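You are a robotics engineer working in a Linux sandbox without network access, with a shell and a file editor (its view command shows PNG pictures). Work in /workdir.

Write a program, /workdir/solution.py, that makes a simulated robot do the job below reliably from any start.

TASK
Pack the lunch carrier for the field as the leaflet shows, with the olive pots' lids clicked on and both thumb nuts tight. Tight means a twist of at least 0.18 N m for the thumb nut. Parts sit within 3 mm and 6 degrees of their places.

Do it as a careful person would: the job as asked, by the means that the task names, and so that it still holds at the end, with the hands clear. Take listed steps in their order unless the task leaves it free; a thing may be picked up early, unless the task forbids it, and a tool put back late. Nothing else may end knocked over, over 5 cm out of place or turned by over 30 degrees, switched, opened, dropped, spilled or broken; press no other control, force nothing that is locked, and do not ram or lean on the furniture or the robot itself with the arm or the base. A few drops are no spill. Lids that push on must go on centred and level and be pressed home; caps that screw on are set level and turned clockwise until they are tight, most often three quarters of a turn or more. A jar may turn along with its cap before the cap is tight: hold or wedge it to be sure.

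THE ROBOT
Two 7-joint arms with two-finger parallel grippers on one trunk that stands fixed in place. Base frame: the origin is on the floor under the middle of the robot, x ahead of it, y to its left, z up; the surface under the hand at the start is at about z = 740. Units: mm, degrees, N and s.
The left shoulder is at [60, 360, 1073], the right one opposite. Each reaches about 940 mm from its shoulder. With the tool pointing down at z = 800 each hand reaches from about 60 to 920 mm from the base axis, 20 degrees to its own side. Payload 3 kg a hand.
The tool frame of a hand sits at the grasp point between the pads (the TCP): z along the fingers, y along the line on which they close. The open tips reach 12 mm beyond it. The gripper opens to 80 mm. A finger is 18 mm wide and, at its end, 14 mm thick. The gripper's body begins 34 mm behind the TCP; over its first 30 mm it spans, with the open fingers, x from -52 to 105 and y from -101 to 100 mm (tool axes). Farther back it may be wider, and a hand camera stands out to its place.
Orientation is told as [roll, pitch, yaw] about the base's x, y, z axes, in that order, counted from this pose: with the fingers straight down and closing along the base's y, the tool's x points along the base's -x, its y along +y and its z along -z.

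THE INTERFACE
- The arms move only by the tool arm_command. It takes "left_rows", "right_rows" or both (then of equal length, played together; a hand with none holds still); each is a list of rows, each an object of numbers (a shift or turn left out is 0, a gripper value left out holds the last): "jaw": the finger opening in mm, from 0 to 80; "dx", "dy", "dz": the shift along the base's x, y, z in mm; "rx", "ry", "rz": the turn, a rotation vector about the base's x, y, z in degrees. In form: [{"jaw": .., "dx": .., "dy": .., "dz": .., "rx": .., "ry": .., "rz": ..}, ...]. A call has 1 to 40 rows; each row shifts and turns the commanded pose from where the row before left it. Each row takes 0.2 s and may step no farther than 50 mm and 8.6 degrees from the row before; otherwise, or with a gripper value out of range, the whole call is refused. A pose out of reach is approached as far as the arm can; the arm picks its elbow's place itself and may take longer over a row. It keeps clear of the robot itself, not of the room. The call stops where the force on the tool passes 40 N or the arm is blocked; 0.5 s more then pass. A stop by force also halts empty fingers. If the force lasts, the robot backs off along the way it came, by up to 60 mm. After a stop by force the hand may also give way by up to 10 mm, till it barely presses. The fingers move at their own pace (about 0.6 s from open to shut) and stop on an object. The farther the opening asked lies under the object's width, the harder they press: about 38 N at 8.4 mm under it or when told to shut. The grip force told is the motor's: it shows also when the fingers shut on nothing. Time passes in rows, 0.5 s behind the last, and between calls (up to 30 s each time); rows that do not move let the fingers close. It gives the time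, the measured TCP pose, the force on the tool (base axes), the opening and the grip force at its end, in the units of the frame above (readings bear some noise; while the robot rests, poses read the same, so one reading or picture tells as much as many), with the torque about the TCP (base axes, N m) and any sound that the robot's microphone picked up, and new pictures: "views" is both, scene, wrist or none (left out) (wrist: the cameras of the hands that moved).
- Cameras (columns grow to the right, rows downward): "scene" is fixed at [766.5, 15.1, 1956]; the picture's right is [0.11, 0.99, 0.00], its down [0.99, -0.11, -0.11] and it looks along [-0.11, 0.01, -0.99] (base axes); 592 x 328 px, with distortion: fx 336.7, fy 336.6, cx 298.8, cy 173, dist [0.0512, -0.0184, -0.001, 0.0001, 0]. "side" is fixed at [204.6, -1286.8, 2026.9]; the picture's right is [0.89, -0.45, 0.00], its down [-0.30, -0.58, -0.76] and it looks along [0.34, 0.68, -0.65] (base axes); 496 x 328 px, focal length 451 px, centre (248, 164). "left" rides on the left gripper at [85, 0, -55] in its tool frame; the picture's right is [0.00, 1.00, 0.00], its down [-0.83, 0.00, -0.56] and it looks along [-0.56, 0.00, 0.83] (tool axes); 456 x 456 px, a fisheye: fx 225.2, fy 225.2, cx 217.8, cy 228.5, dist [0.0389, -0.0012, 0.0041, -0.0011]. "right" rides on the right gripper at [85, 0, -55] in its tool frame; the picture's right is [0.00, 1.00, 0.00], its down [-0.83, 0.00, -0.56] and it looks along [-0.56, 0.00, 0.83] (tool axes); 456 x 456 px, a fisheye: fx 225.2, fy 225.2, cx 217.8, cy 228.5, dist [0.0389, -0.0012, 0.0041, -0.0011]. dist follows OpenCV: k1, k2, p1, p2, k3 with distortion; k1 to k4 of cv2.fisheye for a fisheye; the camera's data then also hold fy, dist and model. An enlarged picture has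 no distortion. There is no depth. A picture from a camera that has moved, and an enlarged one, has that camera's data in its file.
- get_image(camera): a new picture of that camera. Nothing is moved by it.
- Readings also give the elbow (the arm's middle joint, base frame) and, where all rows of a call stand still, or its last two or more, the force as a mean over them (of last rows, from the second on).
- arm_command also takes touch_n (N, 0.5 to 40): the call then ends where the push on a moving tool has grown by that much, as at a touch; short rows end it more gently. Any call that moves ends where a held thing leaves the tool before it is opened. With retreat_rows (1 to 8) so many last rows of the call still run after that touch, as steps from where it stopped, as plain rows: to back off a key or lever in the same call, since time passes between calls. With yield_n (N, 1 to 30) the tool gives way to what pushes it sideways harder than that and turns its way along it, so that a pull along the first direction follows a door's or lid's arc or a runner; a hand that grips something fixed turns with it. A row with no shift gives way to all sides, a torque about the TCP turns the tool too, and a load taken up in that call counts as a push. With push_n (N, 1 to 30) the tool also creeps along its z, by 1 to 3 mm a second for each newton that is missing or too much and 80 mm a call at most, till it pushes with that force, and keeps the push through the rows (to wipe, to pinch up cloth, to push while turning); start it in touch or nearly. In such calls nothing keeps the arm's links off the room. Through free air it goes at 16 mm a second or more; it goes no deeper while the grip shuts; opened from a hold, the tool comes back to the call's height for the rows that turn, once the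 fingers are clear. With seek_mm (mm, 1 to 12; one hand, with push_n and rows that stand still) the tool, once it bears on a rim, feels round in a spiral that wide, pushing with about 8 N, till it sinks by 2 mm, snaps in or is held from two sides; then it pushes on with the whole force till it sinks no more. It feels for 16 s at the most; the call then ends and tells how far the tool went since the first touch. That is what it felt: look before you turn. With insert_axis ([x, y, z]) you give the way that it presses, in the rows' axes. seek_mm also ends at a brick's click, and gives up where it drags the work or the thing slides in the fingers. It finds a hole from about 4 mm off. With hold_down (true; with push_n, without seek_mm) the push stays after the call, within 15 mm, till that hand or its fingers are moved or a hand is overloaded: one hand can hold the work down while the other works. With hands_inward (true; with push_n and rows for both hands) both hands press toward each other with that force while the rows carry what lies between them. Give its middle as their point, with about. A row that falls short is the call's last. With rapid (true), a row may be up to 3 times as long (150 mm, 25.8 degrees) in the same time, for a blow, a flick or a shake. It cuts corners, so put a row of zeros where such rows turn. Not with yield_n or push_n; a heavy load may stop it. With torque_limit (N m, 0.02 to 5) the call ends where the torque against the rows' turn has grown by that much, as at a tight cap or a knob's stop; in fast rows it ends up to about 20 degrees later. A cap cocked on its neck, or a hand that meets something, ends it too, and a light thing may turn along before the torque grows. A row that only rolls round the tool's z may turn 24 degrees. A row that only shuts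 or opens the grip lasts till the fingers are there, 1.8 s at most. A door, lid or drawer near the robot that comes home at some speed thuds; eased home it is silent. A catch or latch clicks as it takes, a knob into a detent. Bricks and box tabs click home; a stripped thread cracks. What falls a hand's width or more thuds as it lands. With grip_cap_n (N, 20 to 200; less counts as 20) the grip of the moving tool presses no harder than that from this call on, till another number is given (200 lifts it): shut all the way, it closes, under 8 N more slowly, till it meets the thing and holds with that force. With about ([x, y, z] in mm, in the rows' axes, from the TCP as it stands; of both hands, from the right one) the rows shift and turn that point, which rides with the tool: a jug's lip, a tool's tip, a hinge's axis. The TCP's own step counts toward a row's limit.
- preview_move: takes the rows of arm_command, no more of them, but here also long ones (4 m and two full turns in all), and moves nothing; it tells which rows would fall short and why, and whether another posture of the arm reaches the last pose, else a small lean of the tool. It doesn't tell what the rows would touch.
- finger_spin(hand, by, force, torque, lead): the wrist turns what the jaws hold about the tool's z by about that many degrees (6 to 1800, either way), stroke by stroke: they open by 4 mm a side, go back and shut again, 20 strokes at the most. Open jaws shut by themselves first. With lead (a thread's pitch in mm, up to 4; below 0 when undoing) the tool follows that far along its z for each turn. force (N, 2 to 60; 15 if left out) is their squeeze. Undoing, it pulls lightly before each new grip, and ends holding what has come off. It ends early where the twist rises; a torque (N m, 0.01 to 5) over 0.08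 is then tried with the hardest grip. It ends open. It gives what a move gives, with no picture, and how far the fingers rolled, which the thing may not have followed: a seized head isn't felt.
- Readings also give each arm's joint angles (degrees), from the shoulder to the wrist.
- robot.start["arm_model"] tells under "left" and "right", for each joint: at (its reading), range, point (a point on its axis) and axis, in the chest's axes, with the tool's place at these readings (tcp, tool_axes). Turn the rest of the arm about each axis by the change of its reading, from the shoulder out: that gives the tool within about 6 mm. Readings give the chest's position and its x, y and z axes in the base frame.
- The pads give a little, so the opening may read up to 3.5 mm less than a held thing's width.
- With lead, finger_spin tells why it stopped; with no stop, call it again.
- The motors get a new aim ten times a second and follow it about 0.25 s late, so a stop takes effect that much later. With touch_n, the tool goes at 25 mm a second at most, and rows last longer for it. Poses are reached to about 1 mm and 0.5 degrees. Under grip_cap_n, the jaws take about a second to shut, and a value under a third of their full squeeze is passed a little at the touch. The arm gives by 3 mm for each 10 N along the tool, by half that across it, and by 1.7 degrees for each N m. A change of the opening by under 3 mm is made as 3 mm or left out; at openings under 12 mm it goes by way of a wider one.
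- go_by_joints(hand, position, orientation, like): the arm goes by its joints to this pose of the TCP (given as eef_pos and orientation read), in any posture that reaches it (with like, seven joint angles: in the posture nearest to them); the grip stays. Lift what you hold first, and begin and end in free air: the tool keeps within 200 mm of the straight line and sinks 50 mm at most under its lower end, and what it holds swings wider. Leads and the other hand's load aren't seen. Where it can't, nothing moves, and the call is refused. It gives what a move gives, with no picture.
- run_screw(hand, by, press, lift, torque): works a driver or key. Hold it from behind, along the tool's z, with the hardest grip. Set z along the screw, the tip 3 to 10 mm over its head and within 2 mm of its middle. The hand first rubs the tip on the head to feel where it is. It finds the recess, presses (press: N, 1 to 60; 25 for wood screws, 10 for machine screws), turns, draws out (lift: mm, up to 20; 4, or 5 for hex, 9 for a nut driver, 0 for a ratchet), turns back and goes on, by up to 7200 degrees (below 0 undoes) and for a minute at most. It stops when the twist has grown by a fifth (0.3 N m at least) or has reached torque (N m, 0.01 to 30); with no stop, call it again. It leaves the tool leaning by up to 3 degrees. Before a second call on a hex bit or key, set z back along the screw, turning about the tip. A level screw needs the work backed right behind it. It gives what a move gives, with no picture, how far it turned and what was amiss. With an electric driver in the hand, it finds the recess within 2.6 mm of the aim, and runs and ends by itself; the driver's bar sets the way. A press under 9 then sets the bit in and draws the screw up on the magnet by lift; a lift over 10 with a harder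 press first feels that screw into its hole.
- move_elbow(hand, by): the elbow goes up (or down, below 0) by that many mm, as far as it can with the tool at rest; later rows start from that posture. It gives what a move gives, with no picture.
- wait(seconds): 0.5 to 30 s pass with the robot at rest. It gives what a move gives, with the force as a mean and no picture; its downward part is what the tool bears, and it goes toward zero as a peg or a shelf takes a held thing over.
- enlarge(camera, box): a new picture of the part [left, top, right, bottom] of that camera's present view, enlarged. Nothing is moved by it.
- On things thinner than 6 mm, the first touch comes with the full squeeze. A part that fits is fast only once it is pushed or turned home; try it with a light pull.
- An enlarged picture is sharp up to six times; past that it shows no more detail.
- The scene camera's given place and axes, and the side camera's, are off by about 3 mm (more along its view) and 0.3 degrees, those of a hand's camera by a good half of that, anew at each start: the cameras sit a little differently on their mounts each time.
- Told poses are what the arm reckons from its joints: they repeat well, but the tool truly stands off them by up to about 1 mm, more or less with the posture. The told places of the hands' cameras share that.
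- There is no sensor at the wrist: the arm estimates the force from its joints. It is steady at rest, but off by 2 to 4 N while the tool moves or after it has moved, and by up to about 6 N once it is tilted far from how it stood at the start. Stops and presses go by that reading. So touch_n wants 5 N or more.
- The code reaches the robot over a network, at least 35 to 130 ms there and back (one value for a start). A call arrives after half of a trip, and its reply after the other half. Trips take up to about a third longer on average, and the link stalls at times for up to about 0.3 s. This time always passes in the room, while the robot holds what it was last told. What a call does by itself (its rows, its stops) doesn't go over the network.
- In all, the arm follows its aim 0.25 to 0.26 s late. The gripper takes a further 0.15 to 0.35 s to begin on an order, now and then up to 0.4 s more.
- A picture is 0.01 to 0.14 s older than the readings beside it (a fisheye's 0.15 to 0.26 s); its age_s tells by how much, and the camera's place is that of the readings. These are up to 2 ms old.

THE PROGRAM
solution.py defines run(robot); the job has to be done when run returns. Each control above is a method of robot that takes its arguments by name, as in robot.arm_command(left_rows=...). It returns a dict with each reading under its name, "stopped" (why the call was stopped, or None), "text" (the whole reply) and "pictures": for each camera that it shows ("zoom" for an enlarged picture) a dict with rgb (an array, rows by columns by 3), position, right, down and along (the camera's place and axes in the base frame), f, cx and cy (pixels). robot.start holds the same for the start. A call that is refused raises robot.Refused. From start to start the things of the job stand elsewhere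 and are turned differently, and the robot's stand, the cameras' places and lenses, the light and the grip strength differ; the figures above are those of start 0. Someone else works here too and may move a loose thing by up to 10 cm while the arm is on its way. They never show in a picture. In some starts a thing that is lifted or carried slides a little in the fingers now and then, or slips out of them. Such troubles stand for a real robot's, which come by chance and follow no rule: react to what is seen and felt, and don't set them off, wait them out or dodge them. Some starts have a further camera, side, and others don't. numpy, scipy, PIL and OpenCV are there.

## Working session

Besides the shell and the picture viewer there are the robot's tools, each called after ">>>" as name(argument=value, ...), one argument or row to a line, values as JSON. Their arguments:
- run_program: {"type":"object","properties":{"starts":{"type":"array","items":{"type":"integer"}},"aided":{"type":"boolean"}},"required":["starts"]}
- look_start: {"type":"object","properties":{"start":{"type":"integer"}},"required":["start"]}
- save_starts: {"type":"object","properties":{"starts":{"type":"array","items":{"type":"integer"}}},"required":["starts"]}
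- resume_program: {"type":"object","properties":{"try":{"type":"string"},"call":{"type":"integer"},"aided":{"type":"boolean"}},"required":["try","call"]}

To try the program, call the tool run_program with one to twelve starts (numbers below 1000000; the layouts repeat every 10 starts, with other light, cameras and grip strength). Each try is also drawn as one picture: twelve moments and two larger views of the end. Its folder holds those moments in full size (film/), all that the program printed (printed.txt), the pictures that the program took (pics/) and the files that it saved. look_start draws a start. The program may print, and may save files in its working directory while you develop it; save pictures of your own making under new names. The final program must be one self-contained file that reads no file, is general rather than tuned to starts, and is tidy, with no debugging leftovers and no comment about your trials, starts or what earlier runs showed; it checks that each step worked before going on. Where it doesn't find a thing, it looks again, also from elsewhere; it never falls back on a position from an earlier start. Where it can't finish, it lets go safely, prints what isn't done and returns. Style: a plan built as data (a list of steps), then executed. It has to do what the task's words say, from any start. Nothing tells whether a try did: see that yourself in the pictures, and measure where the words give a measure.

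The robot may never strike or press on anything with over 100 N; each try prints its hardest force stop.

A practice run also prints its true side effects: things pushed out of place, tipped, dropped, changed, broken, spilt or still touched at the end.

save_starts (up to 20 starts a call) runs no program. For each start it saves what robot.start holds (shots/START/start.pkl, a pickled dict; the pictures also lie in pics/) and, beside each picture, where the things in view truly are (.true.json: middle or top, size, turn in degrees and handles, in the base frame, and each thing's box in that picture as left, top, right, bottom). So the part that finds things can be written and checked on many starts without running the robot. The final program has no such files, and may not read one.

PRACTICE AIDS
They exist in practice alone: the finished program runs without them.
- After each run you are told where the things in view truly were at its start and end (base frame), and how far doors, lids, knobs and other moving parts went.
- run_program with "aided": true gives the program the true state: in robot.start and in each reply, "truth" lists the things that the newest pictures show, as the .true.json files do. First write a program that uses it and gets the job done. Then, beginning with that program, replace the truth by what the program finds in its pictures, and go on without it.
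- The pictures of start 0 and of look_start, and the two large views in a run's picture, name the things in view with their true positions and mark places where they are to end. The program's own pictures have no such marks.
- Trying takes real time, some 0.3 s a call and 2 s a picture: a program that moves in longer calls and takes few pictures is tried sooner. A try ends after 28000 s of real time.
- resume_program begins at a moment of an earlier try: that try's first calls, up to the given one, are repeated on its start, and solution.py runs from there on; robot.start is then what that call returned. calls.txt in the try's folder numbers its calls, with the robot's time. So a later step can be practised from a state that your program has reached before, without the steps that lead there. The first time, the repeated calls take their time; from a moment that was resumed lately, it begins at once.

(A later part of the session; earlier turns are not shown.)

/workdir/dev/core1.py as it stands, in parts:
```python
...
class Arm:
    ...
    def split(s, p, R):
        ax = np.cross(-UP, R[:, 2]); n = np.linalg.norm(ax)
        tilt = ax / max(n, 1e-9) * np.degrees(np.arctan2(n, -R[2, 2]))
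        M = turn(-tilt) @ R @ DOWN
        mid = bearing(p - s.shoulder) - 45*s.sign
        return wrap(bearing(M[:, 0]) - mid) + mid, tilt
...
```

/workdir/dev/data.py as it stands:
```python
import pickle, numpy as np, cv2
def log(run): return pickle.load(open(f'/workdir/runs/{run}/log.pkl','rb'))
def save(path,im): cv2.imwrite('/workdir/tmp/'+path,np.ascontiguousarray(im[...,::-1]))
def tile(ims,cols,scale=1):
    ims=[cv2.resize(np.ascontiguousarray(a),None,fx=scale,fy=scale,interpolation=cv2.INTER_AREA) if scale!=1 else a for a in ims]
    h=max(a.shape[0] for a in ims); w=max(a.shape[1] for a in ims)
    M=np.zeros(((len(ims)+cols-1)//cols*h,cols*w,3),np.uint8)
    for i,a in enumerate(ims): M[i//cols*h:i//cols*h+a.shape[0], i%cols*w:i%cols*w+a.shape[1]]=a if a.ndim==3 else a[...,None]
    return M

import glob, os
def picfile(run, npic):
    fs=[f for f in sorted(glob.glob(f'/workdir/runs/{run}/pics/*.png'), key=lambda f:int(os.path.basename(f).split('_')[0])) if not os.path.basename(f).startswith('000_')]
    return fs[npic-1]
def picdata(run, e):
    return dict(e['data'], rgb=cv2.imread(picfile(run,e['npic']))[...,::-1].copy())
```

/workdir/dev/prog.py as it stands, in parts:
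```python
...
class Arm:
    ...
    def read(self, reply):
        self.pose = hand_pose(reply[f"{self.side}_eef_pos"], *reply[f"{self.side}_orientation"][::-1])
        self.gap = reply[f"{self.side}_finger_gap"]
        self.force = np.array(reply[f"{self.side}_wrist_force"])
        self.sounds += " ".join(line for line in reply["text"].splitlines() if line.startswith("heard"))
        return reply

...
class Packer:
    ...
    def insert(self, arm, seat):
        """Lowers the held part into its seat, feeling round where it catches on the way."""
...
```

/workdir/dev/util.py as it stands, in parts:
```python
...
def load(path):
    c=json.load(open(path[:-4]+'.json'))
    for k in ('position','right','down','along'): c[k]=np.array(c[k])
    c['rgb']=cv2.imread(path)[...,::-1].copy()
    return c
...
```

```bash
cd /workdir && for s in 21 22 26; do echo "=== $s"; sed -n '/== tighten right/,$p' runs/024_start$s/dbg.txt | grep -v "grip \|lowered\|new \[" | sed 's/stop: stopped in row.*touch/touch/; s/yaw [-0-9.]* d \[[^]]*\]//' | cut -c1-170 | head -52; done
```

```text
=== 21
== tighten right nut (move 437)
  #596 p158 fit thumb nut 0.81 at [786.2 -73.3 926.5]  || frame [779.0, 6.0] -85.0
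  spin 360.0 4 [786.  -74.3 941.6] 1148.0 [1.8 1.7 1.6] [-1.6, 1.0, 0.2]
  #603 p159 fit thumb nut 0.76 at [785.6 -74.7 926.5]  || frame [779.0, 5.0] -84.0
  spin 360.0 4 [786.  -74.  940.5] 1177.6 [ 1.  -0.6 -0.3] [-1.1, 1.2, -0.1]
  #605 p160 fit thumb nut 0.73 at [785.2 -75.8 926.5]  || frame [779.0, 5.0] -84.0
  spin 360.0 4 [786.4 -73.9 939.9] 1207.7 [0.3 2.6 0.1] [-0.8, 0.2, 0.4]
  #607 p161 fit thumb nut 0.62 at [785.  -77.5 926.5]  || frame [779.0, 5.0] -84.0
  spin 360.0 4 [786.1 -74.1 938.9] 1237.4 [ 1.4 -0.8  0.6] [0.6, 0.9, 0.9]
  #609 p162 fit thumb nut 0.52 at [784.5 -79.2 926.5]  || frame [779.0, 5.0] -85.0
  spin 360.0 4 [786.5 -74.4 937.9] 1267.2 [0.  3.3 2.3] [0.4, 0.7, 1.2]
  #611 p163 fit thumb nut 0.47 at [784.3 -81.5 926.5]  || frame [779.0, 4.0] -85.0
  spin 360.0 4 [787.1 -75.5 937.2] 1297.3 [ 0.3  1.2 -0.5] [-0.5, 0.8, -0.3]
  #613 p164 fit thumb nut 0.31 at [787.2 -75.6 926.5]  || frame [779.0, 2.0] -84.0
    stop: the twist at the wrist rose  to the torque asked for [[787.4, -75.3, 936.8]] []
  spin 12.0 2 [787.4 -75.3 936.8] 1310.7 [0.8 0.7 0.6] [-0.1, 1.4, -0.2]
  #615 p165 fit thumb nut 0.41 at [780.5 -83.2 926.5]  || frame [779.0, 2.0] -85.0
== put left nut (move 452)
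  #620 p166 fit stud 0.59 at [771.   80.8 740. ] 
  #622 p167 fit stud 0.58 at [771.1  80.7 740. ] 
  #625 p168 fit stud 0.55 at [785.7 -76.6 740. ] 
  #639 p174 fit thumb nut 0.76 at [ 607.1 -344.   740. ]  | err [ 0.1 -0.   0. ] yaw -110.0 tilt 0
  #644 p175 fit thumb nut 0.80 at [ 606.7 -343.9  740. ]  | err [-0.3  0.1  0. ] yaw -110.0 tilt 0
  #647 p176 hand thumb nut 0.81 at [ 607.8 -343.3  739.1]  | err [ 0.8  0.7 -0.9] yaw -111.0 tilt 0
    touch [[574.3, 220.5, 755.7]] [[-1.1, 0.2, 1.6]]
  #661 p177 fit stud 0.56 at [771.2  80.4 740. ] 
  #664 p179 fit thumb nut 0.79 at [574.5 220.2 740. ]  | err [0.5 0.2 0. ] yaw -62.0 tilt 0
  #669 p180 fit thumb nut 0.77 at [575.3 219.  740. ]  | err [ 1.3 -1.   0. ] yaw -62.0 tilt 0
  #674 p181 hand thumb nut 0.74 at [574.9 219.2 740.5]  | err [ 0.9 -0.8  0.5] yaw -62.0 tilt 0
  #679 p182 hand thumb nut 0.80 at [772.4  78.5 952. ]  | err [ 0.4 -1.5  0. ] yaw -66.0 tilt 0
    touch [[771.5, 80.4, 942.9]] [[0.0, 1.4, 1.6]]
  #689 p183 fit thumb nut 0.83 at [771.3  80.5 926.5]  | err [ 0.3 -0.5  0.5] yaw -65.0 tilt 0
== tighten left nut (move 506)
  #691 p184 fit thumb nut 0.83 at [771.3  80.5 926.5]  | err [ 0.3 -0.5  0.5] yaw -65.0 tilt 0 || frame [779.0, 2.0] -85.0
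  spin 140.0 2 [770.4  81.8 936.6] 1498.2 [0.  0.3 0.8] [1.8, 0.2, -0.6]
  #701 p185 fit thumb nut 0.25 at [766.1  84.2 926.5]  || frame [789.0, 40.0] -69.0
tighten left nut: the nut isn't tight
  #705 p186 fit thumb nut 0.13 at [778.2  80.4 926.5]  || frame [789.0, 40.0] -69.0
  #707 p187 fit stud 0.12 at [776.   79.9 740. ] 
  #708 p188 fit thumb nut 0.16 at [769.5  71.  926.5]  || frame [789.0, 40.0] -69.0
  #710 p189 fit stud 0.11 at [776.2 -71.2 740. ] 
  #711 p190 fit thumb nut 0.14 at [793.  -67.3 926.5]  || frame [789.0, 40.0] -69.0
  #713 p191 fit cream tin 0.51 at [791.6  42.3 845. ]  | err [1.6 1.3 0. ] yaw -69.0 tilt 0 || frame [789.0, 40.0] -69.0
  #715 p192 fit cream tin 0.53 at [791.7  42.1 845. ]  | err [1.7 1.1 0. ] yaw -69.0 tilt 0 || frame [789.0, 40.0] -69.0
  #717 p193 fit stud 0.17 at [777.4 111.3 740. ] 
  #718 p194 fit thumb nut 0.21 at [776.1 116.5 926.5]  | err [15.1  2.5  0.5] yaw 153.0 tilt 0 || frame [789.0, 40.0] -69.0
  #720 p195 fit stud 0.11 at [800.9 -30.7 740. ] 
  #721 p196 fit thumb nut 0.64 at [816.9 -33.6 926.5]  || frame [789.0, 40.0] -69.0
  #723 p197 fit cream tin 0.51 at [792.   41.2 845. ]  | err [2.  0.2 0. ] yaw -69.0 tilt 0 || frame [789.0, 40.0] -69.0
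  #725 p198 fit cream tin 0.53 at [791.6  42.  845. ]  | err [1.6 1.  0. ] yaw -69.0 tilt 0 || frame [789.0, 40.0] -69.0
  #727 p199 fit stud 0.18 at [777.4 110.7 740. ] 
  #728 p200 fit thumb nut 0.20 at [776.3 115.7 926.5]  | err [15.3  1.7  0.5] yaw 153.0 tilt 0 || frame [789.0, 40.0] -69.0
=== 22
== tighten right nut (move 445)
  #606 p160 fit thumb nut 0.80 at [777.2 -76.9 926.5]  || frame [777.0, 2.0] -90.0
  spin 360.0 4 [776.4 -77.  942.4] 1225.9 [-0.7 -0.6  0.8] [-4.2, -1.7, -2.0]
  #625 p161 fit thumb nut 0.76 at [775.5 -78.4 926.5]  || frame [776.0, 2.0] -90.0
  spin 360.0 4 [776.3 -77.8 941.6] 1255.5 [-0.7 -1.6 -0.3] [-4.1, -1.1, -1.6]
  #627 p162 fit thumb nut 0.68 at [775.4 -79.9 926.5]  || frame [776.0, 1.0] -90.0
  spin 360.0 4 [776.6 -76.8 940.6] 1285.2 [-0.3 -1.3  0.4] [-3.3, -2.1, -2.5]
  #629 p163 fit thumb nut 0.59 at [775.6 -80.9 926.5]  || frame [777.0, 1.0] -90.0
  spin 360.0 4 [777.1 -77.7 939.5] 1314.7 [-0.6 -0.2  0.2] [-3.1, -1.6, -2.7]
  #631 p164 fit thumb nut 0.46 at [773.3 -82.8 926.5]  || frame [777.0, 1.0] -90.0
  spin 360.0 4 [777.2 -76.8 939.1] 1347.3 [-0.3 -0.9  0.1] [-2.9, -1.7, -2.3]
  #633 p165 fit thumb nut 0.43 at [774.9 -84.3 926.5]  || frame [777.0, 1.0] -90.0
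  spin 360.0 4 [776.1 -79.1 939.5] 1377.0 [ 0.1 -0.5 -1.2] [-3.0, -2.4, -2.5]
  #635 p166 fit thumb nut 0.42 at [773.  -85.4 926.5]  || frame [777.0, 0.0] -90.0
    stop: the twist at the wrist rose  to the torque asked for [[775.7, -79.3, 939.5]] []
  spin 11.0 2 [775.7 -79.3 939.5] 1390.0 [-0.1 -1.8 -0.8] [-2.7, -2.3, -2.8]
  #637 p167 fit thumb nut 0.37 at [770.4 -83.4 926.5]  || frame [777.0, 0.0] -90.0
== put left nut (move 474)
  #644 p168 fit stud 0.48 at [776.9  79.8 740. ] 
  #646 p169 fit stud 0.48 at [776.9  79.5 740. ] 
  #648 p170 fit stud 0.66 at [777.3 -78.  740. ] 
  #652 p172 fit thumb nut 0.79 at [ 615.  -369.5  740. ]  | err [ 1.  -0.5  0. ] yaw -107.0 tilt 0
  #657 p173 fit thumb nut 0.73 at [ 614.8 -369.4  740. ]  | err [ 0.8 -0.4  0. ] yaw -107.0 tilt 0
  #660 p174 hand thumb nut 0.79 at [ 615.7 -369.1  739.1]  | err [ 0.7  0.9 -0.9] yaw -113.0 tilt 0
    touch [[578.3, 216.5, 756.1]] [[-0.1, 0.7, 1.9]]
  #674 p175 fit stud 0.55 at [777.1  80.  740. ] 
  #677 p177 fit thumb nut 0.78 at [578.  217.2 740. ]  | err [0.  0.2 0. ] yaw -63.0 tilt 0
  #682 p178 fit thumb nut 0.75 at [578.5 216.8 740. ]  | err [ 0.5 -0.2  0. ] yaw -63.0 tilt 0
  #688 p179 hand thumb nut 0.77 at [578.4 216.1 739.3]  | err [ 0.4 -0.9 -0.7] yaw -63.0 tilt 0
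  #693 p180 hand thumb nut 0.75 at [777.7  78.4 950.4]  | err [ 0.7 -0.6 -1.6] yaw -68.0 tilt 0
    touch [[777.0, 79.7, 943.0]] [[-3.1, -0.4, 0.5]]
  #700 p181 fit thumb nut 0.81 at [777.1  79.9 926.5]  | err [ 0.1 -0.1  0.5] yaw -68.0 tilt 0
== tighten left nut (move 519)
  #702 p182 fit thumb nut 0.81 at [777.   80.1 926.5]  | err [0.  0.1 0.5] yaw -68.0 tilt 0 || frame [777.0, 1.0] -90.0
  spin 360.0 7 [789.1  82.7 944.9] 1605.8 [-4.3  1.  -2.3] [2.3, -3.7, -0.3]
  #720 p183 fit thumb nut 0.22 at [783.5  86.4 926.5]  | err [-7.5  8.4  0.5] yaw -65.0 tilt 0 || frame [784.0, -1.0] -95.0
    stop: the force on the tool change touch [[789.6, 79.6, 970.7]] []
  spin 290.0 3 [789.6  79.6 970.7] 1649.8 [-3.1 -0.8 -0.2] [0.0, -0.6, 0.1]
  #722 p184 fit thumb nut 0.21 at [775.2  76.8 926.5]  | err [-15.8  -3.2   1.5] yaw 4.0 tilt 0 || frame [784.0, 1.0] -95.0
tighten left nut: the nut isn't tight
  #729 p185 fit thumb nut 0.18 at [775.3  77.2 926.5]  | err [-15.7  -2.8   1.5] yaw 4.0 tilt 0 || frame [784.0, 1.0] -95.0
  #731 p186 fit stud 0.16 at [776.5  72.7 740. ] 
  #732 p187 fit thumb nut 0.19 at [776.2  76.6 926.5]  | err [-14.8  -3.4   1.5] yaw 4.0 tilt 0 || frame [784.0, 1.0] -95.0
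  #735 p188 fit stud 0.48 at [777.9 -77.5 740. ] 
  #737 p189 fit cream tin 0.50 at [787.    0.5 845. ]  | err [ 2.  -0.5  0. ] yaw -95.0 tilt 0 || frame [784.0, 1.0] -95.0
  #739 p190 fit cream tin 0.50 at [787.2   1.2 845. ]  | err [2.2 0.2 0. ] yaw -95.0 tilt 0 || frame [784.0, 1.0] -95.0
  #741 p191 fit stud 0.23 at [804.6  70.  740. ] 
  #742 p192 fit thumb nut 0.18 at [805.9  75.3 926.5]  | err [14.9 -4.7  1.5] yaw 4.0 tilt 0 || frame [784.0, 1.0] -95.0
  #744 p193 fit stud 0.15 at [765.  -66.7 740. ] 
  #745 p194 fit thumb nut 0.53 at [777.  -77.2 926.5]  || frame [784.0, 1.0] -95.0
  #747 p195 fit cream tin 0.51 at [787.3   1.2 845. ]  | err [ 2.3  0.2 -0. ] yaw -95.0 tilt 0 || frame [784.0, 1.0] -95.0
  #749 p196 fit cream tin 0.51 at [787.2   1.3 845. ]  | err [ 2.2  0.3 -0. ] yaw -95.0 tilt 0 || frame [784.0, 1.0] -95.0
=== 26
== tighten right nut (move 441)
  #596 p154 fit thumb nut 0.82 at [776.7 -75.6 926.5]  || frame [777.0, 4.0] -90.0
  spin 360.0 4 [776.4 -75.9 941.7] 1169.0 [-1.5 -0.2  1.5] [0.6, 1.2, -0.1]
  #605 p155 fit thumb nut 0.78 at [776.3 -76.  926.5]  || frame [777.0, 3.0] -90.0
  spin 360.0 4 [776.1 -75.5 941. ] 1198.8 [-0.2  0.3  2.3] [0.5, 1.2, -0.3]
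  #607 p156 fit thumb nut 0.73 at [774.7 -77.8 926.5]  || frame [777.0, 3.0] -91.0
  spin 360.0 4 [775.6 -76.9 940.7] 1228.8 [ 1.1 -0.6  1.6] [1.0, 0.7, -0.1]
  #609 p157 fit thumb nut 0.62 at [774.4 -79.6 926.5]  || frame [777.0, 3.0] -90.0
  spin 360.0 4 [776.  -76.8 940.6] 1258.1 [-0.4  0.3  1.1] [0.5, 1.0, 0.2]
  #611 p158 fit thumb nut 0.53 at [774.3 -81.  926.5]  || frame [777.0, 2.0] -90.0
  spin 360.0 4 [776.5 -76.6 940.1] 1287.4 [-1.8 -1.1  0.9] [-0.1, 0.7, 0.5]
  #613 p159 fit thumb nut 0.47 at [774.  -82.7 926.5]  || frame [777.0, 2.0] -90.0
  spin 360.0 4 [775.6 -78.1 939.2] 1316.9 [-0.9  0.8 -0.4] [-0.6, 1.1, -0.1]
  #615 p160 fit thumb nut 0.30 at [776.4 -74.6 926.5]  || frame [777.0, 2.0] -91.0
    stop: the twist at the wrist rose  to the torque asked for [[775.5, -77.1, 939.4]] []
  spin 46.0 2 [775.5 -77.1 939.4] 1331.5 [-0.2 -0.5  1.6] [-0.4, 1.1, -0.3]
  #617 p161 fit thumb nut 0.40 at [771.5 -83.3 926.5]  || frame [777.0, 2.0] -91.0
== put left nut (move 458)
  #622 p162 fit stud 0.56 at [777.7  81.  740. ] 
  #624 p163 fit stud 0.57 at [777.6  81.  740. ] 
  #627 p164 fit stud 0.65 at [775.4 -77.  740. ] 
  #631 p166 fit thumb nut 0.80 at [ 695.8 -414.2  740. ]  | err [-0.2 -0.2  0. ] yaw -97.0 tilt 0
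  #636 p167 fit thumb nut 0.74 at [ 696.2 -413.6  740. ]  | err [0.2 0.4 0. ] yaw -97.0 tilt 0
  #639 p168 hand thumb nut 0.78 at [ 696.7 -412.9  739.4]  | err [ 0.7  1.1 -0.6] yaw -97.0 tilt 0
    touch [[590.9, 203.3, 756.4]] [[0.2, 0.1, 2.9]]
  #653 p169 fit stud 0.52 at [777.4  80.8 740. ] 
  #656 p171 fit thumb nut 0.80 at [590.5 203.  740. ]  | err [ 0.5 -0.   0. ] yaw -47.0 tilt 0
  #661 p172 fit thumb nut 0.14 at [591.4 207.7 740. ] 
put left nut: the thumb nut has been moved
  #665 p173 fit stud 0.48 at [777.4  80.8 740. ] 
  #670 p176 fit thumb nut 0.81 at [612.3 136.5 740. ]  | err [ 0.3 -0.5  0. ] yaw -41.0 tilt 0
  #675 p177 fit thumb nut 0.79 at [612.9 136.9 740. ]  | err [ 0.9 -0.1  0. ] yaw -41.0 tilt 0
  #681 p178 hand thumb nut 0.79 at [612.9 136.1 739.6]  | err [ 0.9 -0.9 -0.4] yaw -44.0 tilt 0
  #686 p179 hand thumb nut 0.80 at [778.2  80.9 950.3]  | err [ 1.2 -1.1 -0.7] yaw -45.0 tilt 0
    touch [[777.5, 80.5, 942.5]] [[1.3, 0.3, 0.4]]
  #696 p180 fit thumb nut 0.81 at [777.4  81.  926.5]  | err [ 0.4 -0.   0.5] yaw -45.0 tilt 0
== tighten left nut (move 516)
  #698 p181 fit thumb nut 0.81 at [777.3  80.8 926.5]  | err [ 0.3 -0.2  0.5] yaw -45.0 tilt 0 || frame [776.0, 2.0] -91.0
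  spin 360.0 4 [778.6  84.1 943.1] 1534.5 [0.1 0.3 0.4] [-0.6, -0.1, 0.5]
  #708 p182 fit thumb nut 0.78 at [782.   81.1 926.5]  | err [0.  1.1 0.5] yaw 2.0 tilt 0 || frame [779.0, 1.0] -92.0
  spin 130.0 2 [777.   79.2 939.6] 1563.5 [-1.1  0.5 -0.2] [-0.4, -0.2, 1.2]
  #710 p183 fit thumb nut 0.28 at [773.9  80.9 926.5]  || frame [806.0, 40.0] -58.0
tighten left nut: the nut isn't tight
  #714 p184 fit thumb nut 0.16 at [779.6  69.1 926.5]  || frame [806.0, 40.0] -58.0
  #716 p185 fit stud 0.19 at [782.  76. 740.] 
  #717 p186 fit thumb nut 0.15 at [783.8  77.1 926.5]  || frame [806.0, 40.0] -58.0
  #719 p187 fit stud 0.13 at [772.7 -70.8 740. ] 
  #720 p188 fit thumb nut 0.10 at [779.8 -75.  926.5]  || frame [806.0, 40.0] -58.0
  #722 p189 fit cream tin 0.52 at [808.1  42.1 845. ]  | err [ 1.1  1.1 -0. ] yaw -58.0 tilt 0 || frame [806.0, 40.0] -58.0
  #724 p190 fit cream tin 0.55 at [808.3  41.9 845. ]  | err [ 1.3  0.9 -0. ] yaw -58.0 tilt 0 || frame [806.0, 40.0] -58.0
  #726 p191 fit stud 0.73 at [763.9 106.9 740. ] 
  #728 p192 fit stud 0.22 at [861.5 -24.2 740. ] 
```

```bash
cd /workdir && for s in 21 24 22; do echo "=== $s"; grep -n -A16 "finger_spin" runs/024_start$s/texts.txt | grep -v "^--" | grep -i "finger_spin\|rolled\|stopp\|strok\|note\|joint angles\|eef_pos\|orientation\|torque\|gap" | cut -c1-200 | awk '/finger_spin/{n++} {print}' | tail -14; done; sed -n '/finger_spin/,+22p' runs/024_start21/texts.txt | tail -24
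```

```text
=== 21
10094-    right_eef_pos: [787.4, -75.3, 936.8]
10095-    right_orientation: [-1.0, -1.8, 42.0]
10098-    right_ft_torque: [-0.04, 0.16, -0.11]
10099-    right_finger_gap: 38.8
11571:#700 finger_spin {'hand': 'left', 'by': 360, 'force': 15, 'torque': 0.26, 'lead': 0.8}
11573-    left_eef_pos: [770.4, 81.8, 936.6]
11574-    left_orientation: [1.7, -0.5, -26.0]
11577-    left_ft_torque: [0.08, 0.0, -0.01]
11578-    left_finger_gap: 4.9
11580-    left_joint angles: [-125.3, -64.5, 119.0, 63.9, 52.4, 77.0, -24.4]
11582-    right_eef_pos: [519.2, -419.7, 1050.1]
11583-    right_orientation: [-0.2, 0.1, 0.0]
11586-    right_ft_torque: [0.01, 0.39, -0.03]
11587-    right_finger_gap: 31.5
=== 24
11514-    right_eef_pos: [771.9, -96.4, 937.9]
11515-    right_orientation: [0.6, -1.5, 25.7]
11518-    right_ft_torque: [-0.09, -0.14, 0.29]
11519-    right_finger_gap: 39.2
13132:#797 finger_spin {'hand': 'left', 'by': 360, 'force': 15, 'torque': 0.26, 'lead': 0.8}
13134-    left_eef_pos: [769.5, 58.7, 942.9]
13135-    left_orientation: [0.1, -1.2, -131.6]
13138-    left_ft_torque: [0.22, 0.03, -0.07]
13139-    left_finger_gap: 0.0
13141-    left_joint angles: [-2.9, 60.4, 48.5, 58.8, -40.9, 76.3, -93.5]
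13143-    right_eef_pos: [520.2, -420.0, 1049.8]
13144-    right_orientation: [0.0, 0.3, 0.1]
13147-    right_ft_torque: [-0.38, -0.28, 0.18]
13148-    right_finger_gap: 0.0
=== 22
12062-    right_orientation: [0.5, -25.1, 89.6]
12065-    right_ft_torque: [0.02, 0.07, 0.12]
12066-    right_finger_gap: 25.4
12074:#721 finger_spin {'hand': 'left', 'by': 360, 'force': 15, 'torque': 0.26, 'lead': 0.8}
12076-    left_eef_pos: [789.6, 79.6, 970.7]
12077-    left_orientation: [-0.1, 0.8, -17.2]
12079-    left_ft_torque: [-0.02, -0.09, 0.21]
12080-    left_finger_gap: 79.7
12082-    left_joint angles: [-132.7, -71.9, 108.9, 46.5, 63.9, 90.3, -13.2]
12084-    right_eef_pos: [777.6, -83.8, 926.2]
12085-    right_orientation: [0.5, -25.1, 89.3]
12087-    right_ft_torque: [-0.02, -0.13, 0.15]
12088-    right_finger_gap: 25.1
12090-    right_joint angles: [-1.3, 48.5, 25.5, 75.5, 6.9, 52.5, -78.2]
    fingers rolled: 12.0
#700 finger_spin {'hand': 'left', 'by': 360, 'force': 15, 'torque': 0.26, 'lead': 0.8}
    clock: 1498.2
    left_eef_pos: [770.4, 81.8, 936.6]
    left_orientation: [1.7, -0.5, -26.0]
    left_wrist_force: [0.0, 0.3, 0.8]
    left_mean force: [0.06, 0.27, 0.72]
    left_ft_torque: [0.08, 0.0, -0.01]
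    left_finger_gap: 4.9
    left_finger_force: 19.1
    left_joint angles: [-125.3, -64.5, 119.0, 63.9, 52.4, 77.0, -24.4]
    left_elbow: [294.0, 155.2, 1173.1]
    right_eef_pos: [519.2, -419.7, 1050.1]
    right_orientation: [-0.2, 0.1, 0.0]
    right_wrist_force: [1.8, 0.2, -0.6]
    right_mean force: [1.75, 0.18, -0.62]
    right_ft_torque: [0.01, 0.39, -0.03]
    right_finger_gap: 31.5
    right_finger_force: 0.0
    right_joint angles: [-1.0, -13.1, -6.2, 136.3, -1.9, 56.8, -6.0]
    right_elbow: [68.0, -368.9, 1398.8]
    chest position: [-0.1, -0.1, 1073.1]
    chest axes: [[1.0, 0.0, 0.0], [0.0, 1.0, 0.0], [0.0, 0.0, 1.0]]
    fingers rolled: 140.0
```

```bash
cd /workdir && python3 - <<'E'
import pickle,glob
f=sorted(glob.glob('shots/*/start.pkl'))[0]
s=pickle.load(open(f,'rb'))
for side in ('left','right'):
    m=s['arm_model'][side]
    print(side, [ (k,v) for k,v in m.items() if k!='joints'] if isinstance(m,dict) else '')
    for j in (m['joints'] if isinstance(m,dict) and 'joints' in m else []): print(j)
E
cat > dev/spins.py <<'E'
import re,sys
for run in sys.argv[1:]:
    t=open(f'/workdir/runs/{run}/texts.txt').read()
    blocks=re.split(r'\n(?=#\d+ )',t)
    print(run)
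    for i,b in enumerate(blocks):
        if 'finger_spin' in b.split('\n')[0]:
            h='left' if "'left'" in b.split('\n')[0] else 'right'
            g=lambda k,b: (re.search(rf'{k}: (.*)',b) or [0,''])[1]
            if 'finger_spin' not in blocks[i-1].split('\n')[0]:
                p=blocks[i-1]; print('  before',h,g(h+'_eef_pos',p),g(h+'_orientation',p),g(h+'_joint angles',p),g(h+'_finger_gap',p))
            extra=[l.strip() for l in b.split('\n')[1:] if not re.match(r'\s*(left_|right_|chest|clock|fingers rolled|strokes)',l)]
            print('  ',b.split()[0],g(h+'_eef_pos',b),g(h+'_orientation',b),g(h+'_joint angles',b),g(h+'_finger_gap',b),g('fingers rolled',b),g('strokes',b),[e[:60] for e in extra])
E
python3 dev/spins.py 024_start21 024_start22 024_start23 024_start24 024_start26 024_start27 024_start29 024_start30
```

```text
left [('at', [7.62, -21.16, 8.52, 145.28, 3.7, 55.73, 13.5]), ('range', [[-164.0, 164.0], [-99.0, 99.0], [-164.0, 164.0], [6.0, 174.0], [-164.0, 164.0], [-33.0, 179.0], [-209.0, 119.0]]), ('point', [[60.0, 360.0, 0.0], [60.0, 360.0, 0.0], [-53.1, 375.1, 294.7], [20.7, 352.9, 324.1], [373.1, 262.9, 175.9], [373.1, 262.9, 175.9], [458.7, 242.4, 68.9]]), ('axis', [[0.0, 0.0, -1.0], [0.1326, 0.9912, 0.0], [0.3578, -0.0479, -0.9326], [0.2681, 0.9619, 0.0535], [-0.8036, 0.1927, 0.5631], [0.2333, 0.9724, 0.0002], [0.0, -0.0002, 1.0]]), ('slides', [False, False, False, False, False, False, False]), ('tcp', [458.7, 242.4, -31.1]), ('tool_axes', [[-1.0, -0.0002, 0.0], [-0.0002, 1.0, 0.0002], [0.0, 0.0002, -1.0]])]
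right [('at', [6.13, 1.44, 4.77, 121.9, -0.09, 56.59, 10.94]), ('range', [[-164.0, 164.0], [-99.0, 99.0], [-164.0, 164.0], [6.0, 174.0], [-164.0, 164.0], [-33.0, 179.0], [-209.0, 119.0]]), ('point', [[60.0, -360.0, 0.0], [60.0, -360.0, 0.0], [67.9, -359.2, 315.9], [148.9, -343.6, 313.8], [508.4, -274.1, 171.7], [508.4, -274.1, 171.7], [594.9, -257.2, 64.8]]), ('axis', [[0.0, 0.0, 1.0], [-0.1067, 0.9943, 0.0], [0.025, 0.0027, 0.9997], [-0.189, 0.982, 0.0021], [0.8201, 0.159, -0.5496], [-0.1899, 0.9818, 0.0007], [0.0011, 0.0009, -1.0]]), ('slides', [False, False, False, False, False, False, False]), ('tcp', [595.0, -257.1, -35.2]), ('tool_axes', [[-1.0, -0.0002, -0.0011], [-0.0002, 1.0, 0.0009], [0.0011, 0.0009, -1.0]])]
024_start21
  before right [786.6, -73.3, 942.1] [-0.3, -0.1, 65.1] [44.4, 62.1, -46.5, 53.9, 40.9, 77.3, -57.5] 24.7
   #602 [786.0, -74.3, 941.6] [-0.5, -0.3, 64.7] [31.1, 53.8, -17.2, 56.9, 14.5, 70.6, -48.7] 38.8 360.0 4 []
   #604 [786.0, -74.0, 940.5] [-0.6, -0.1, 64.6] [23.1, 52.7, -2.8, 57.0, 1.9, 69.8, -43.8] 38.8 360.0 4 []
   #606 [786.4, -73.9, 939.9] [-0.9, -0.5, 64.5] [19.0, 52.4, 4.4, 58.0, -4.2, 68.8, -41.3] 38.8 360.0 4 []
   #608 [786.1, -74.1, 938.9] [-1.2, -0.3, 64.3] [17.1, 52.4, 7.9, 58.4, -7.4, 68.6, -39.7] 38.8 360.0 4 []
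   #610 [786.5, -74.4, 937.9] [-1.5, -0.6, 63.9] [16.0, 52.1, 9.6, 59.3, -9.0, 67.7, -38.8] 38.8 360.0 4 []
   #612 [787.1, -75.5, 937.2] [-2.1, -0.9, 63.8] [15.4, 51.7, 10.4, 60.5, -9.9, 66.5, -38.2] 38.8 360.0 4 []
   #614 [787.4, -75.3, 936.8] [-1.0, -1.8, 42.0] [17.1, 51.6, 7.3, 60.3, -6.6, 66.4, -17.9] 38.8 12.0 2 ['stopped: the twist at the wrist rose to the torque asked for']
  before left [770.9, 81.3, 942.4] [-0.1, -0.2, -64.8] [-131.2, -58.5, 131.4, 63.0, 41.8, 74.7, -59.9] 26.2
   #700 [770.4, 81.8, 936.6] [1.7, -0.5, -26.0] [-125.3, -64.5, 119.0, 63.9, 52.4, 77.0, -24.4] 4.9 140.0 2 ['stopped: the grip shut on nothing']
024_start22
  before right [776.8, -76.6, 942.5] [-0.2, -0.4, 65.4] [22.2, 49.6, -1.1, 62.2, 1.0, 67.8, -44.3] 24.5
   #624 [776.4, -77.0, 942.4] [-0.3, 0.4, 66.5] [6.1, 53.0, 26.7, 60.9, -22.9, 70.8, -35.6] 38.8 360.0 4 []
   #626 [776.3, -77.8, 941.6] [-0.8, 0.4, 65.9] [10.1, 51.1, 19.3, 62.1, -16.9, 69.0, -37.2] 38.8 360.0 4 []
   #628 [776.6, -76.8, 940.6] [-1.3, 0.3, 65.7] [12.4, 50.4, 15.5, 62.7, -14.1, 67.8, -38.0] 38.8 360.0 4 []
   #630 [777.1, -77.7, 939.5] [-1.8, 0.0, 65.2] [13.4, 49.8, 13.6, 63.7, -12.7, 66.6, -38.1] 38.8 360.0 4 []
   #632 [777.2, -76.8, 939.1] [-2.7, -0.4, 64.9] [0.9, 53.7, 35.0, 64.4, -31.7, 68.4, -29.8] 38.8 360.0 4 []
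   #634 [776.1, -79.1, 939.5] [-3.5, -0.7, 65.0] [6.9, 49.6, 23.5, 66.9, -22.0, 64.6, -33.5] 38.8 360.0 4 []
   #636 [775.7, -79.3, 939.5] [-2.9, -1.4, 48.5] [8.7, 49.2, 20.5, 66.8, -19.3, 64.6, -18.2] 38.8 11.0 2 ['stopped: the twist at the wrist rose to the torque asked for']
  before left [776.5, 79.7, 942.0] [0.3, -0.1, -65.0] [-128.2, -65.0, 120.2, 59.8, 52.7, 79.2, -62.6] 26.4
   #719 [789.1, 82.7, 944.9] [0.0, 0.1, -86.9] [-131.0, -69.3, 115.9, 52.7, 57.8, 83.6, -84.0] 61.7 360.0 7 []
   #721 [789.6, 79.6, 970.7] [-0.1, 0.8, -17.2] [-132.7, -71.9, 108.9, 46.5, 63.9, 90.3, -13.2] 79.7 290.0 3 ['stopped: the force on the tool changed by as much as was ask']
024_start23
  before right [776.3, -77.0, 942.3] [0.4, -0.1, 65.6] [11.2, 51.4, 17.4, 61.0, -14.1, 69.7, -38.3] 26.3
   #686 [776.3, -81.1, 950.9] [1.1, -0.6, 95.6] [10.0, 51.4, 19.0, 59.9, -14.6, 71.8, -68.6] 0.0 330.0 3 ['stopped: the grip shut on nothing']
  before right [736.3, -83.9, 942.4] [-0.1, 0.1, 66.0] [1.6, 43.7, 28.6, 78.2, -21.9, 63.6, -32.7] 26.3
   #728 [735.4, -83.9, 942.5] [0.0, -0.1, 65.7] [6.2, 41.8, 21.8, 78.9, -16.2, 62.3, -35.1] 41.4 360.0 4 []
   #730 [734.4, -84.1, 942.1] [-0.1, -0.6, 65.2] [8.6, 40.8, 18.3, 79.9, -13.2, 60.9, -36.2] 41.4 360.0 4 []
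   #732 [733.5, -84.1, 941.3] [-0.3, -0.9, 65.3] [9.8, 40.1, 16.5, 80.9, -11.8, 59.9, -36.9] 41.4 360.0 4 []
   #734 [733.3, -84.3, 940.3] [-0.1, -0.8, 64.8] [10.6, 40.1, 15.4, 80.6, -10.8, 60.1, -37.0] 41.4 360.0 4 []
   #736 [733.0, -84.4, 939.4] [0.0, -0.7, 64.9] [10.9, 40.1, 14.9, 80.6, -10.5, 60.1, -37.2] 41.4 360.0 4 []
   #738 [733.3, -83.9, 939.7] [0.0, -1.0, 63.6] [11.2, 40.0, 14.6, 80.8, -10.0, 59.8, -36.1] 41.4 154.0 5 ['stopped: the twist at the wrist rose to the torque asked for']
  before left [774.3, 69.5, 942.6] [0.0, 0.2, -69.0] [4.7, 54.2, 30.5, 60.2, -25.8, 71.7, -36.5] 26.3
   #815 [781.7, 67.9, 938.7] [0.1, -0.4, -48.0] [16.0, 52.7, 10.6, 58.0, -8.9, 69.6, -22.4] 0.0 340.0 3 ['stopped: the grip shut on nothing']
024_start24
  before right [773.2, -74.7, 942.1] [0.1, 0.1, 66.2] [20.2, 49.4, 2.7, 62.4, -2.2, 68.3, -43.5] 26.0
   #658 [773.6, -72.4, 939.7] [0.4, -0.1, 92.1] [16.1, 50.5, 9.7, 61.4, -7.8, 69.0, -67.0] 0.0 150.0 2 ['stopped: the grip shut on nothing']
  before right [772.2, -94.9, 942.0] [0.0, 0.0, 65.2] [16.2, 47.2, 6.5, 66.7, -5.2, 66.4, -42.4] 24.8
   #688 [772.1, -95.3, 941.0] [0.0, 0.0, 64.9] [14.2, 47.3, 9.5, 67.0, -7.6, 66.3, -41.1] 38.8 360.0 4 []
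   #690 [772.7, -94.5, 939.9] [-0.2, -0.5, 64.7] [13.2, 47.4, 11.1, 67.3, -8.8, 65.6, -40.3] 38.8 360.0 4 []
   #692 [771.9, -95.5, 939.2] [-0.3, -0.9, 64.2] [12.4, 46.9, 12.1, 68.6, -9.3, 64.5, -39.6] 38.8 360.0 4 []
   #694 [771.8, -95.8, 938.7] [-0.5, -1.2, 63.8] [12.0, 46.6, 12.5, 69.2, -9.6, 63.9, -39.0] 38.8 360.0 4 []
   #696 [771.8, -96.9, 937.9] [-0.4, -1.3, 63.7] [11.6, 46.6, 12.8, 69.4, -9.7, 63.7, -39.1] 38.8 360.0 4 []
   #698 [771.9, -96.4, 937.9] [0.6, -1.5, 25.7] [15.7, 46.0, 6.6, 69.7, -4.5, 63.2, -3.4] 39.2 270.0 4 ['stopped: the twist at the wrist rose to the torque asked for']
  before left [770.4, 61.8, 942.1] [-0.1, -0.2, -69.4] [-5.6, 62.9, 54.8, 59.3, -47.8, 77.8, -29.2] 24.8
   #797 [769.5, 58.7, 942.9] [0.1, -1.2, -131.6] [-2.9, 60.4, 48.5, 58.8, -40.9, 76.3, -93.5] 0.0 160.0 2 ['stopped: the grip shut on nothing']
024_start26
  before right [776.7, -75.6, 942.2] [0.0, 0.0, 64.2] [13.8, 50.9, 13.3, 61.1, -11.0, 69.1, -38.1] 26.1
   #604 [776.4, -75.9, 941.7] [0.3, -0.3, 64.3] [13.9, 50.7, 12.9, 61.4, -10.2, 68.9, -38.5] 41.2 360.0 4 []
   #606 [776.1, -75.5, 941.0] [0.5, -0.3, 64.0] [14.0, 50.8, 12.6, 61.3, -9.9, 69.0, -38.3] 41.1 360.0 4 []
   #608 [775.6, -76.9, 940.7] [0.7, -0.6, 63.7] [13.8, 50.5, 12.6, 61.8, -9.5, 68.6, -38.3] 40.6 360.0 4 []
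   #610 [776.0, -76.8, 940.6] [1.7, -0.6, 63.8] [13.7, 51.4, 12.8, 60.2, -8.9, 70.1, -38.9] 38.7 360.0 4 []
   #612 [776.5, -76.6, 940.1] [2.3, -0.7, 63.2] [13.6, 51.9, 12.9, 59.4, -8.4, 70.7, -38.6] 38.7 360.0 4 []
   #614 [775.6, -78.1, 939.2] [2.7, -0.6, 62.7] [13.4, 51.8, 13.0, 59.6, -8.2, 70.8, -38.3] 38.7 360.0 4 []
   #616 [775.5, -77.1, 939.4] [1.9, -1.1, 69.7] [12.9, 51.3, 13.8, 60.6, -9.2, 69.8, -44.8] 38.9 46.0 2 ['stopped: the twist at the wrist rose to the torque asked for']
  before left [777.8, 81.0, 942.3] [0.1, 0.1, -65.7] [-129.3, -64.4, 122.1, 59.0, 50.9, 79.2, -62.7] 24.6
   #707 [778.6, 84.1, 943.1] [-0.3, -0.3, -66.0] [-127.8, -67.6, 115.5, 58.6, 57.8, 82.0, -65.0] 38.5 360.0 4 []
   #709 [777.0, 79.2, 939.6] [1.1, -0.3, -21.7] [-125.4, -70.8, 110.1, 58.9, 62.3, 83.1, -21.1] 4.6 130.0 2 ['stopped: the grip shut on nothing']
  before left [764.3, 106.8, 942.1] [0.1, 0.1, -62.3] [-122.2, -67.4, 110.1, 68.2, 61.1, 81.2, -66.4] 26.2
   #740 [766.1, 107.8, 939.1] [-0.4, -0.1, -95.0] [-123.8, -65.8, 113.5, 67.5, 58.2, 80.1, -98.2] 0.0 130.0 2 ['stopped: the grip shut on nothing']
  before left [767.3, 130.2, 942.5] [0.0, -0.3, -65.2] [-123.0, -66.0, 111.0, 70.5, 60.2, 79.9, -71.6] 25.3
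   #842 [769.4, 127.2, 941.3] [0.1, -0.7, -107.4] [-125.0, -63.7, 115.3, 69.5, 56.6, 78.4, -112.3] 0.0 120.0 2 ['stopped: the grip shut on nothing']
  before left [794.6, 145.4, 943.3] [-0.1, -0.1, -61.4] [-130.2, -69.0, 111.5, 60.7, 61.2, 83.0, -66.4] 25.6
   #873 [794.4, 140.5, 944.2] [-0.5, -0.6, -60.9] [-130.3, -69.3, 111.1, 60.0, 62.3, 83.7, -65.8] 80.0 360.0 4 []
   #875 [801.9, 140.7, 943.4] [-0.8, -0.3, -61.0] [-133.0, -70.6, 111.3, 55.6, 62.6, 85.1, -64.6] 38.2 360.0 4 []
   #877 [803.2, 140.9, 943.6] [-1.3, -0.1, -62.5] [-134.1, -71.2, 111.2, 53.6, 63.0, 86.3, -65.5] 79.6 360.0 4 []
   #879 [803.1, 147.4, 943.6] [-1.4, -0.8, -63.0] [-133.6, -70.8, 110.9, 55.5, 63.7, 85.7, -67.3] 38.9 360.0 4 []
   #881 [804.3, 145.9, 941.8] [-0.4, -1.6, -106.1] [-134.5, -69.8, 113.7, 54.9, 61.2, 84.6, -109.7] 0.0 120.0 2 ['stopped: the grip shut on nothing']
024_start27
  before right [782.3, -74.5, 942.6] [-0.2, 0.0, 67.9] [16.7, 52.1, 8.6, 58.2, -7.4, 70.0, -43.4] 26.3
   #603 [783.8, -80.1, 941.9] [-0.3, -0.2, 67.0] [15.2, 51.8, 10.4, 59.1, -8.8, 69.4, -42.3] 40.7 360.0 4 []
   #605 [782.6, -80.5, 940.5] [-0.7, -0.2, 67.0] [14.7, 51.3, 11.2, 60.4, -9.8, 68.4, -41.8] 38.7 360.0 4 []
   #607 [783.6, -80.4, 939.5] [-1.2, -0.2, 66.3] [14.6, 51.3, 11.3, 60.7, -10.2, 67.9, -40.8] 38.7 360.0 4 []
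   #609 [782.9, -80.4, 938.9] [-2.3, -0.5, 66.3] [14.4, 50.2, 11.4, 63.0, -10.9, 65.8, -40.3] 38.7 360.0 4 []
   #611 [783.2, -79.9, 937.9] [-2.7, -0.7, 66.0] [14.5, 49.9, 11.4, 63.6, -11.3, 65.0, -39.7] 38.7 360.0 4 []
   #613 [783.6, -80.7, 939.3] [-3.1, -0.8, 65.7] [14.4, 49.5, 11.4, 64.2, -11.5, 64.6, -39.3] 39.1 360.0 4 []
   #615 [783.7, -85.5, 941.9] [2.1, -1.7, -64.6] [26.9, 49.1, -9.4, 64.2, 6.1, 64.9, 83.0] 60.7 136.0 3 ['stopped: the twist at the wrist rose to the torque asked for']
  before left [776.3, 77.0, 942.8] [-0.2, 0.1, -67.5] [-0.7, 57.0, 40.2, 59.9, -34.2, 73.8, -32.6] 24.7
   #700 [780.0, 76.1, 940.2] [0.1, -0.1, -46.9] [13.4, 51.8, 13.9, 59.8, -11.7, 69.5, -20.7] 0.0 340.0 3 ['stopped: the grip shut on nothing']
024_start29
  before right [784.9, -74.2, 942.6] [-0.1, 0.0, 65.5] [9.9, 54.4, 21.1, 56.5, -18.0, 71.8, -37.1] 25.8
   #794 [783.8, -72.6, 940.0] [-0.1, 0.2, 91.5] [9.6, 54.7, 22.0, 56.7, -19.0, 71.6, -62.5] 0.0 150.0 2 ['stopped: the grip shut on nothing']
  before right [784.0, -95.7, 942.2] [0.2, -0.1, 66.3] [10.2, 51.3, 16.5, 60.9, -13.5, 69.5, -40.8] 24.7
   #821 [783.8, -95.8, 941.4] [0.2, -0.2, 65.7] [11.4, 50.8, 14.4, 61.5, -11.6, 68.9, -40.9] 38.8 360.0 4 []
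   #823 [783.3, -96.3, 940.6] [0.3, -0.4, 65.3] [11.9, 50.6, 13.4, 61.8, -10.6, 68.6, -40.9] 38.6 360.0 4 []
   #825 [783.0, -96.3, 940.1] [0.8, -0.3, 64.7] [12.1, 50.9, 13.0, 61.2, -9.9, 69.3, -40.8] 38.8 360.0 4 []
   #827 [782.7, -95.7, 939.9] [1.7, -0.2, 64.5] [12.2, 51.6, 12.9, 59.9, -9.3, 70.6, -40.8] 38.8 360.0 4 []
   #829 [781.2, -97.3, 939.3] [2.3, 0.4, 63.9] [12.4, 51.9, 12.7, 59.1, -9.0, 71.8, -40.5] 38.8 360.0 4 []
   #831 [780.3, -96.5, 939.1] [2.3, 0.5, 57.5] [13.0, 51.4, 11.6, 59.9, -7.9, 71.2, -34.5] 38.8 219.0 4 ['stopped: the twist at the wrist rose to the torque asked for']
  before left [767.1, 62.0, 942.4] [-0.1, 0.2, -68.8] [-131.5, -58.7, 133.3, 60.8, 40.0, 75.2, -61.4] 24.7
   #931 [765.4, 57.6, 942.8] [-0.1, -0.9, -131.7] [-131.2, -59.2, 132.6, 60.4, 41.5, 76.0, -124.5] 0.0 130.0 2 ['stopped: the grip shut on nothing']
024_start30
  before right [784.9, -71.8, 942.5] [-0.2, 0.2, 68.7] [18.5, 53.2, 5.9, 56.0, -5.3, 71.0, -44.9] 25.9
   #604 [785.4, -70.6, 939.5] [-0.1, 0.0, 98.8] [15.1, 54.0, 12.3, 55.7, -10.5, 71.1, -73.0] 0.0 150.0 2 ['stopped: the grip shut on nothing']
  before right [761.1, -97.2, 943.0] [-0.1, -0.1, 67.7] [14.8, 44.3, 8.4, 71.8, -6.6, 64.2, -44.0] 25.2
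   #631 [761.2, -97.1, 942.2] [-0.4, -0.2, 67.5] [13.1, 44.3, 11.0, 72.3, -8.7, 63.8, -42.7] 38.9 360.0 4 []
   #633 [760.6, -96.8, 941.1] [-0.7, -0.1, 66.9] [12.3, 44.3, 12.1, 72.8, -9.9, 63.3, -41.5] 38.9 360.0 4 []
   #635 [761.0, -97.9, 939.8] [-1.0, -0.2, 66.5] [11.8, 44.2, 12.6, 73.2, -10.4, 62.8, -40.9] 38.9 360.0 4 []
   #637 [761.7, -96.9, 938.5] [-1.2, -0.4, 66.3] [11.7, 44.3, 12.9, 73.3, -10.8, 62.3, -40.5] 38.9 360.0 4 []
   #639 [762.0, -97.3, 938.5] [-1.3, -0.3, 66.1] [11.7, 44.4, 12.9, 73.2, -11.0, 62.4, -40.2] 38.9 360.0 4 []
   #641 [761.7, -99.3, 938.3] [-1.0, 0.2, 97.5] [7.9, 45.1, 18.2, 73.2, -14.9, 63.1, -69.9] 38.9 193.0 4 ['stopped: the twist at the wrist rose to the torque asked for']
  before left [768.3, 59.6, 942.3] [0.2, 0.2, -67.4] [-6.0, 63.3, 56.3, 59.6, -49.6, 78.5, -26.3] 26.3
   #744 [767.5, 56.4, 941.0] [0.3, -0.2, -129.9] [-3.5, 60.3, 49.4, 60.2, -42.6, 75.6, -90.6] 0.0 160.0 2 ['stopped: the grip shut on nothing']
```

```bash
cd /workdir && ls runs/024_start21 runs/024_start21/film | head -40; grep -n "handle" runs/024_start21/dbg.txt | cut -c1-150; python3 - <<'E'
import json,glob
f=sorted(glob.glob('/workdir/shots/*/pics/*scene*.true.json'))[0]
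t=json.load(open(f)); t=t['things'] if isinstance(t,dict) else t
for o in t:
    if 'handle' in o['name'] or 'nut' in o['name'] or 'frame' in o['name']: print(o)
E
python3 - <<'E'
import re,sys
for run in ['024_start%d'%i for i in range(21,31)]:
    t=open(f'/workdir/runs/{run}/texts.txt').read()
    out=[]
    for side in ('left','right'):
        prev=False
        for b in re.split(r'\n(?=#\d+ )',t):
            m=re.search(side+r'_joint angles: (.*)',b)
            if not m: continue
            j=eval(m[1]); fl=abs(j[0])>100
            if fl!=prev: out.append((side,b.split()[0],re.search(side+r'_eef_pos: (.*)',b)[1],[round(x) for x in j[:3]]))
            prev=fl
    print(run,out[:4])
E
```

```text
runs/024_start21:
calls.txt
dbg.txt
film
film.png
log.pkl
pics
printed.txt
solution.py
texts.txt

runs/024_start21/film:
00_0s.png
01_54s.png
02_112s.png
03_160s.png
04_268s.png
05_374s.png
06_579s.png
07_794s.png
08_979s.png
09_1148s.png
10_1456s.png
11_1637s.png
3:  #6 new [('handle', 700, 139), ('frame', 792, 15), ('bread', 650, -73), ('pepper', 634, 95)] gone []
110:  #282 new [('handle', 737, -123)] gone []
172:  #460 new [] gone [('handle', 737, -123)]
199:== put handle (move 392)
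202:  #542 p146 fit handle 0.77 at [699.8 140.2 740. ] yaw 90.0 d [1.47 1.04 0.03] | err [-0.2  0.2  0. ] yaw -90.0 tilt 0
203:  grip handle [([-85.0, -0.0, 6.0], 25.7), ([-90.0, -0.0, 6.0], 16.1)]
204:  #546 p147 fit handle 0.61 at [699.3 141.  740. ] yaw -90.1 d [-0.82 -0.54 -0.09] | err [-0.7  1.   0. ] yaw -90.0 tilt 0
205:  #552 p148 hand handle 0.44 at [699.6 140.5 741.7] yaw -90.0 d [ 0.77 -1.71 -1.43] | err [-0.4  0.5  1.7] yaw -90.0 tilt 0
206:  #557 p149 hand handle 0.36 at [778.9   5.1 936.6] yaw -84.9 d [ 1.12 -1.08 -1.83] | err [-0.1  0.1  1.6] yaw -85.0 tilt 0
209:  #565 p150 fit handle 0.61 at [778.5   6.3 918. ] yaw -84.6 d [-0.37 -0.07] | err [-0.5  1.3  0. ] yaw -85.0 tilt 0
{'name': 'carrier frame', 'centre': [810.0, 20.0, 835.0], 'size': [182.0, 128.0, 190.0], 'yaw': -90.0, 'tilt': 0, 'foot_top_z': [740.0, 930.0], 'box': [274, 202, 329, 238]}
{'name': 'carrier handle', 'centre': [741.0, 219.0, 761.0], 'size': [182.0, 24.0, 42.0], 'yaw': -64.0, 'tilt': 0, 'foot_top_z': [740.0, 781.0], 'box': [331, 178, 376, 211]}
{'name': 'thumb nut', 'centre': [607.0, -391.0, 746.0], 'size': [27.0, 27.0, 13.0], 'yaw': -78.0, 'tilt': 0, 'foot_top_z': [740.0, 753.0], 'box': [176, 175, 185, 181]}
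024_start21 [('left', '#626', '[521.7, 421.8, 1048.4]', [-123, 26, 120]), ('left', '#662', '[616.3, 293.6, 986.8]', [-100, -33, 100]), ('left', '#667', '[574.3, 220.8, 791.6]', [-121, -36, 140]), ('left', '#676', '[574.5, 220.7, 990.8]', [-96, -9, 110])]
024_start22 [('left', '#492', '[519.0, 420.2, 1048.7]', [-123, 27, 120]), ('left', '#578', '[518.8, 419.9, 1049.2]', [-87, -46, 70]), ('left', '#608', '[778.0, 86.1, 985.8]', [-134, -52, 130]), ('left', '#649', '[520.5, 421.0, 1049.5]', [-90, -51, 70])]
024_start23 []
024_start24 [('left', '#751', '[518.8, 420.0, 1050.6]', [-122, 28, 119]), ('left', '#757', '[740.6, 370.5, 1080.7]', [-43, 36, 57])]
024_start25 [('left', '#616', '[518.8, 420.4, 1049.7]', [-125, 26, 122])]
024_start26 [('left', '#569', '[519.2, 420.1, 1049.4]', [-121, 28, 119]), ('left', '#628', '[519.7, 419.3, 1048.5]', [-84, -41, 69]), ('left', '#652', '[812.6, 157.5, 986.3]', [-138, -69, 112]), ('left', '#654', '[627.0, 279.5, 986.8]', [-99, -52, 93])]
024_start27 []
024_start28 [('left', '#173', '[519.6, 420.3, 1048.7]', [-124, 26, 121]), ('left', '#193', '[519.7, 419.5, 1049.0]', [-87, -46, 70]), ('left', '#199', '[739.9, 370.6, 1079.8]', [-130, -48, 104]), ('left', '#203', '[519.6, 420.0, 1049.1]', [-84, -41, 69])]
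024_start29 [('left', '#716', '[520.6, 419.7, 1050.2]', [-123, 27, 120]), ('left', '#753', '[519.7, 419.5, 1049.8]', [-78, -33, 65]), ('left', '#836', '[809.8, 135.4, 986.9]', [-139, -66, 119]), ('left', '#838', '[519.3, 419.2, 1049.3]', [-76, -31, 63])]
024_start30 [('left', '#653', '[519.8, 418.5, 1049.9]', [-122, 27, 120]), ('left', '#669', '[801.0, 370.8, 1079.6]', [-29, 48, 52]), ('left', '#673', '[520.6, 420.7, 1050.2]', [-116, 33, 115]), ('left', '#679', '[659.8, 369.8, 1079.9]', [-66, 25, 74])]
```

```bash
cd /workdir && python3 - <<'E'
import sys; sys.path.insert(0,'dev')
from data import *
ims=[cv2.resize(cv2.imread(picfile('024_start21',n))[...,::-1],(450,450),interpolation=cv2.INTER_AREA) for n in (146,147,149,159,164,185)]
save('m.png',tile(ims,3))
E
```

```text
(no output)
```

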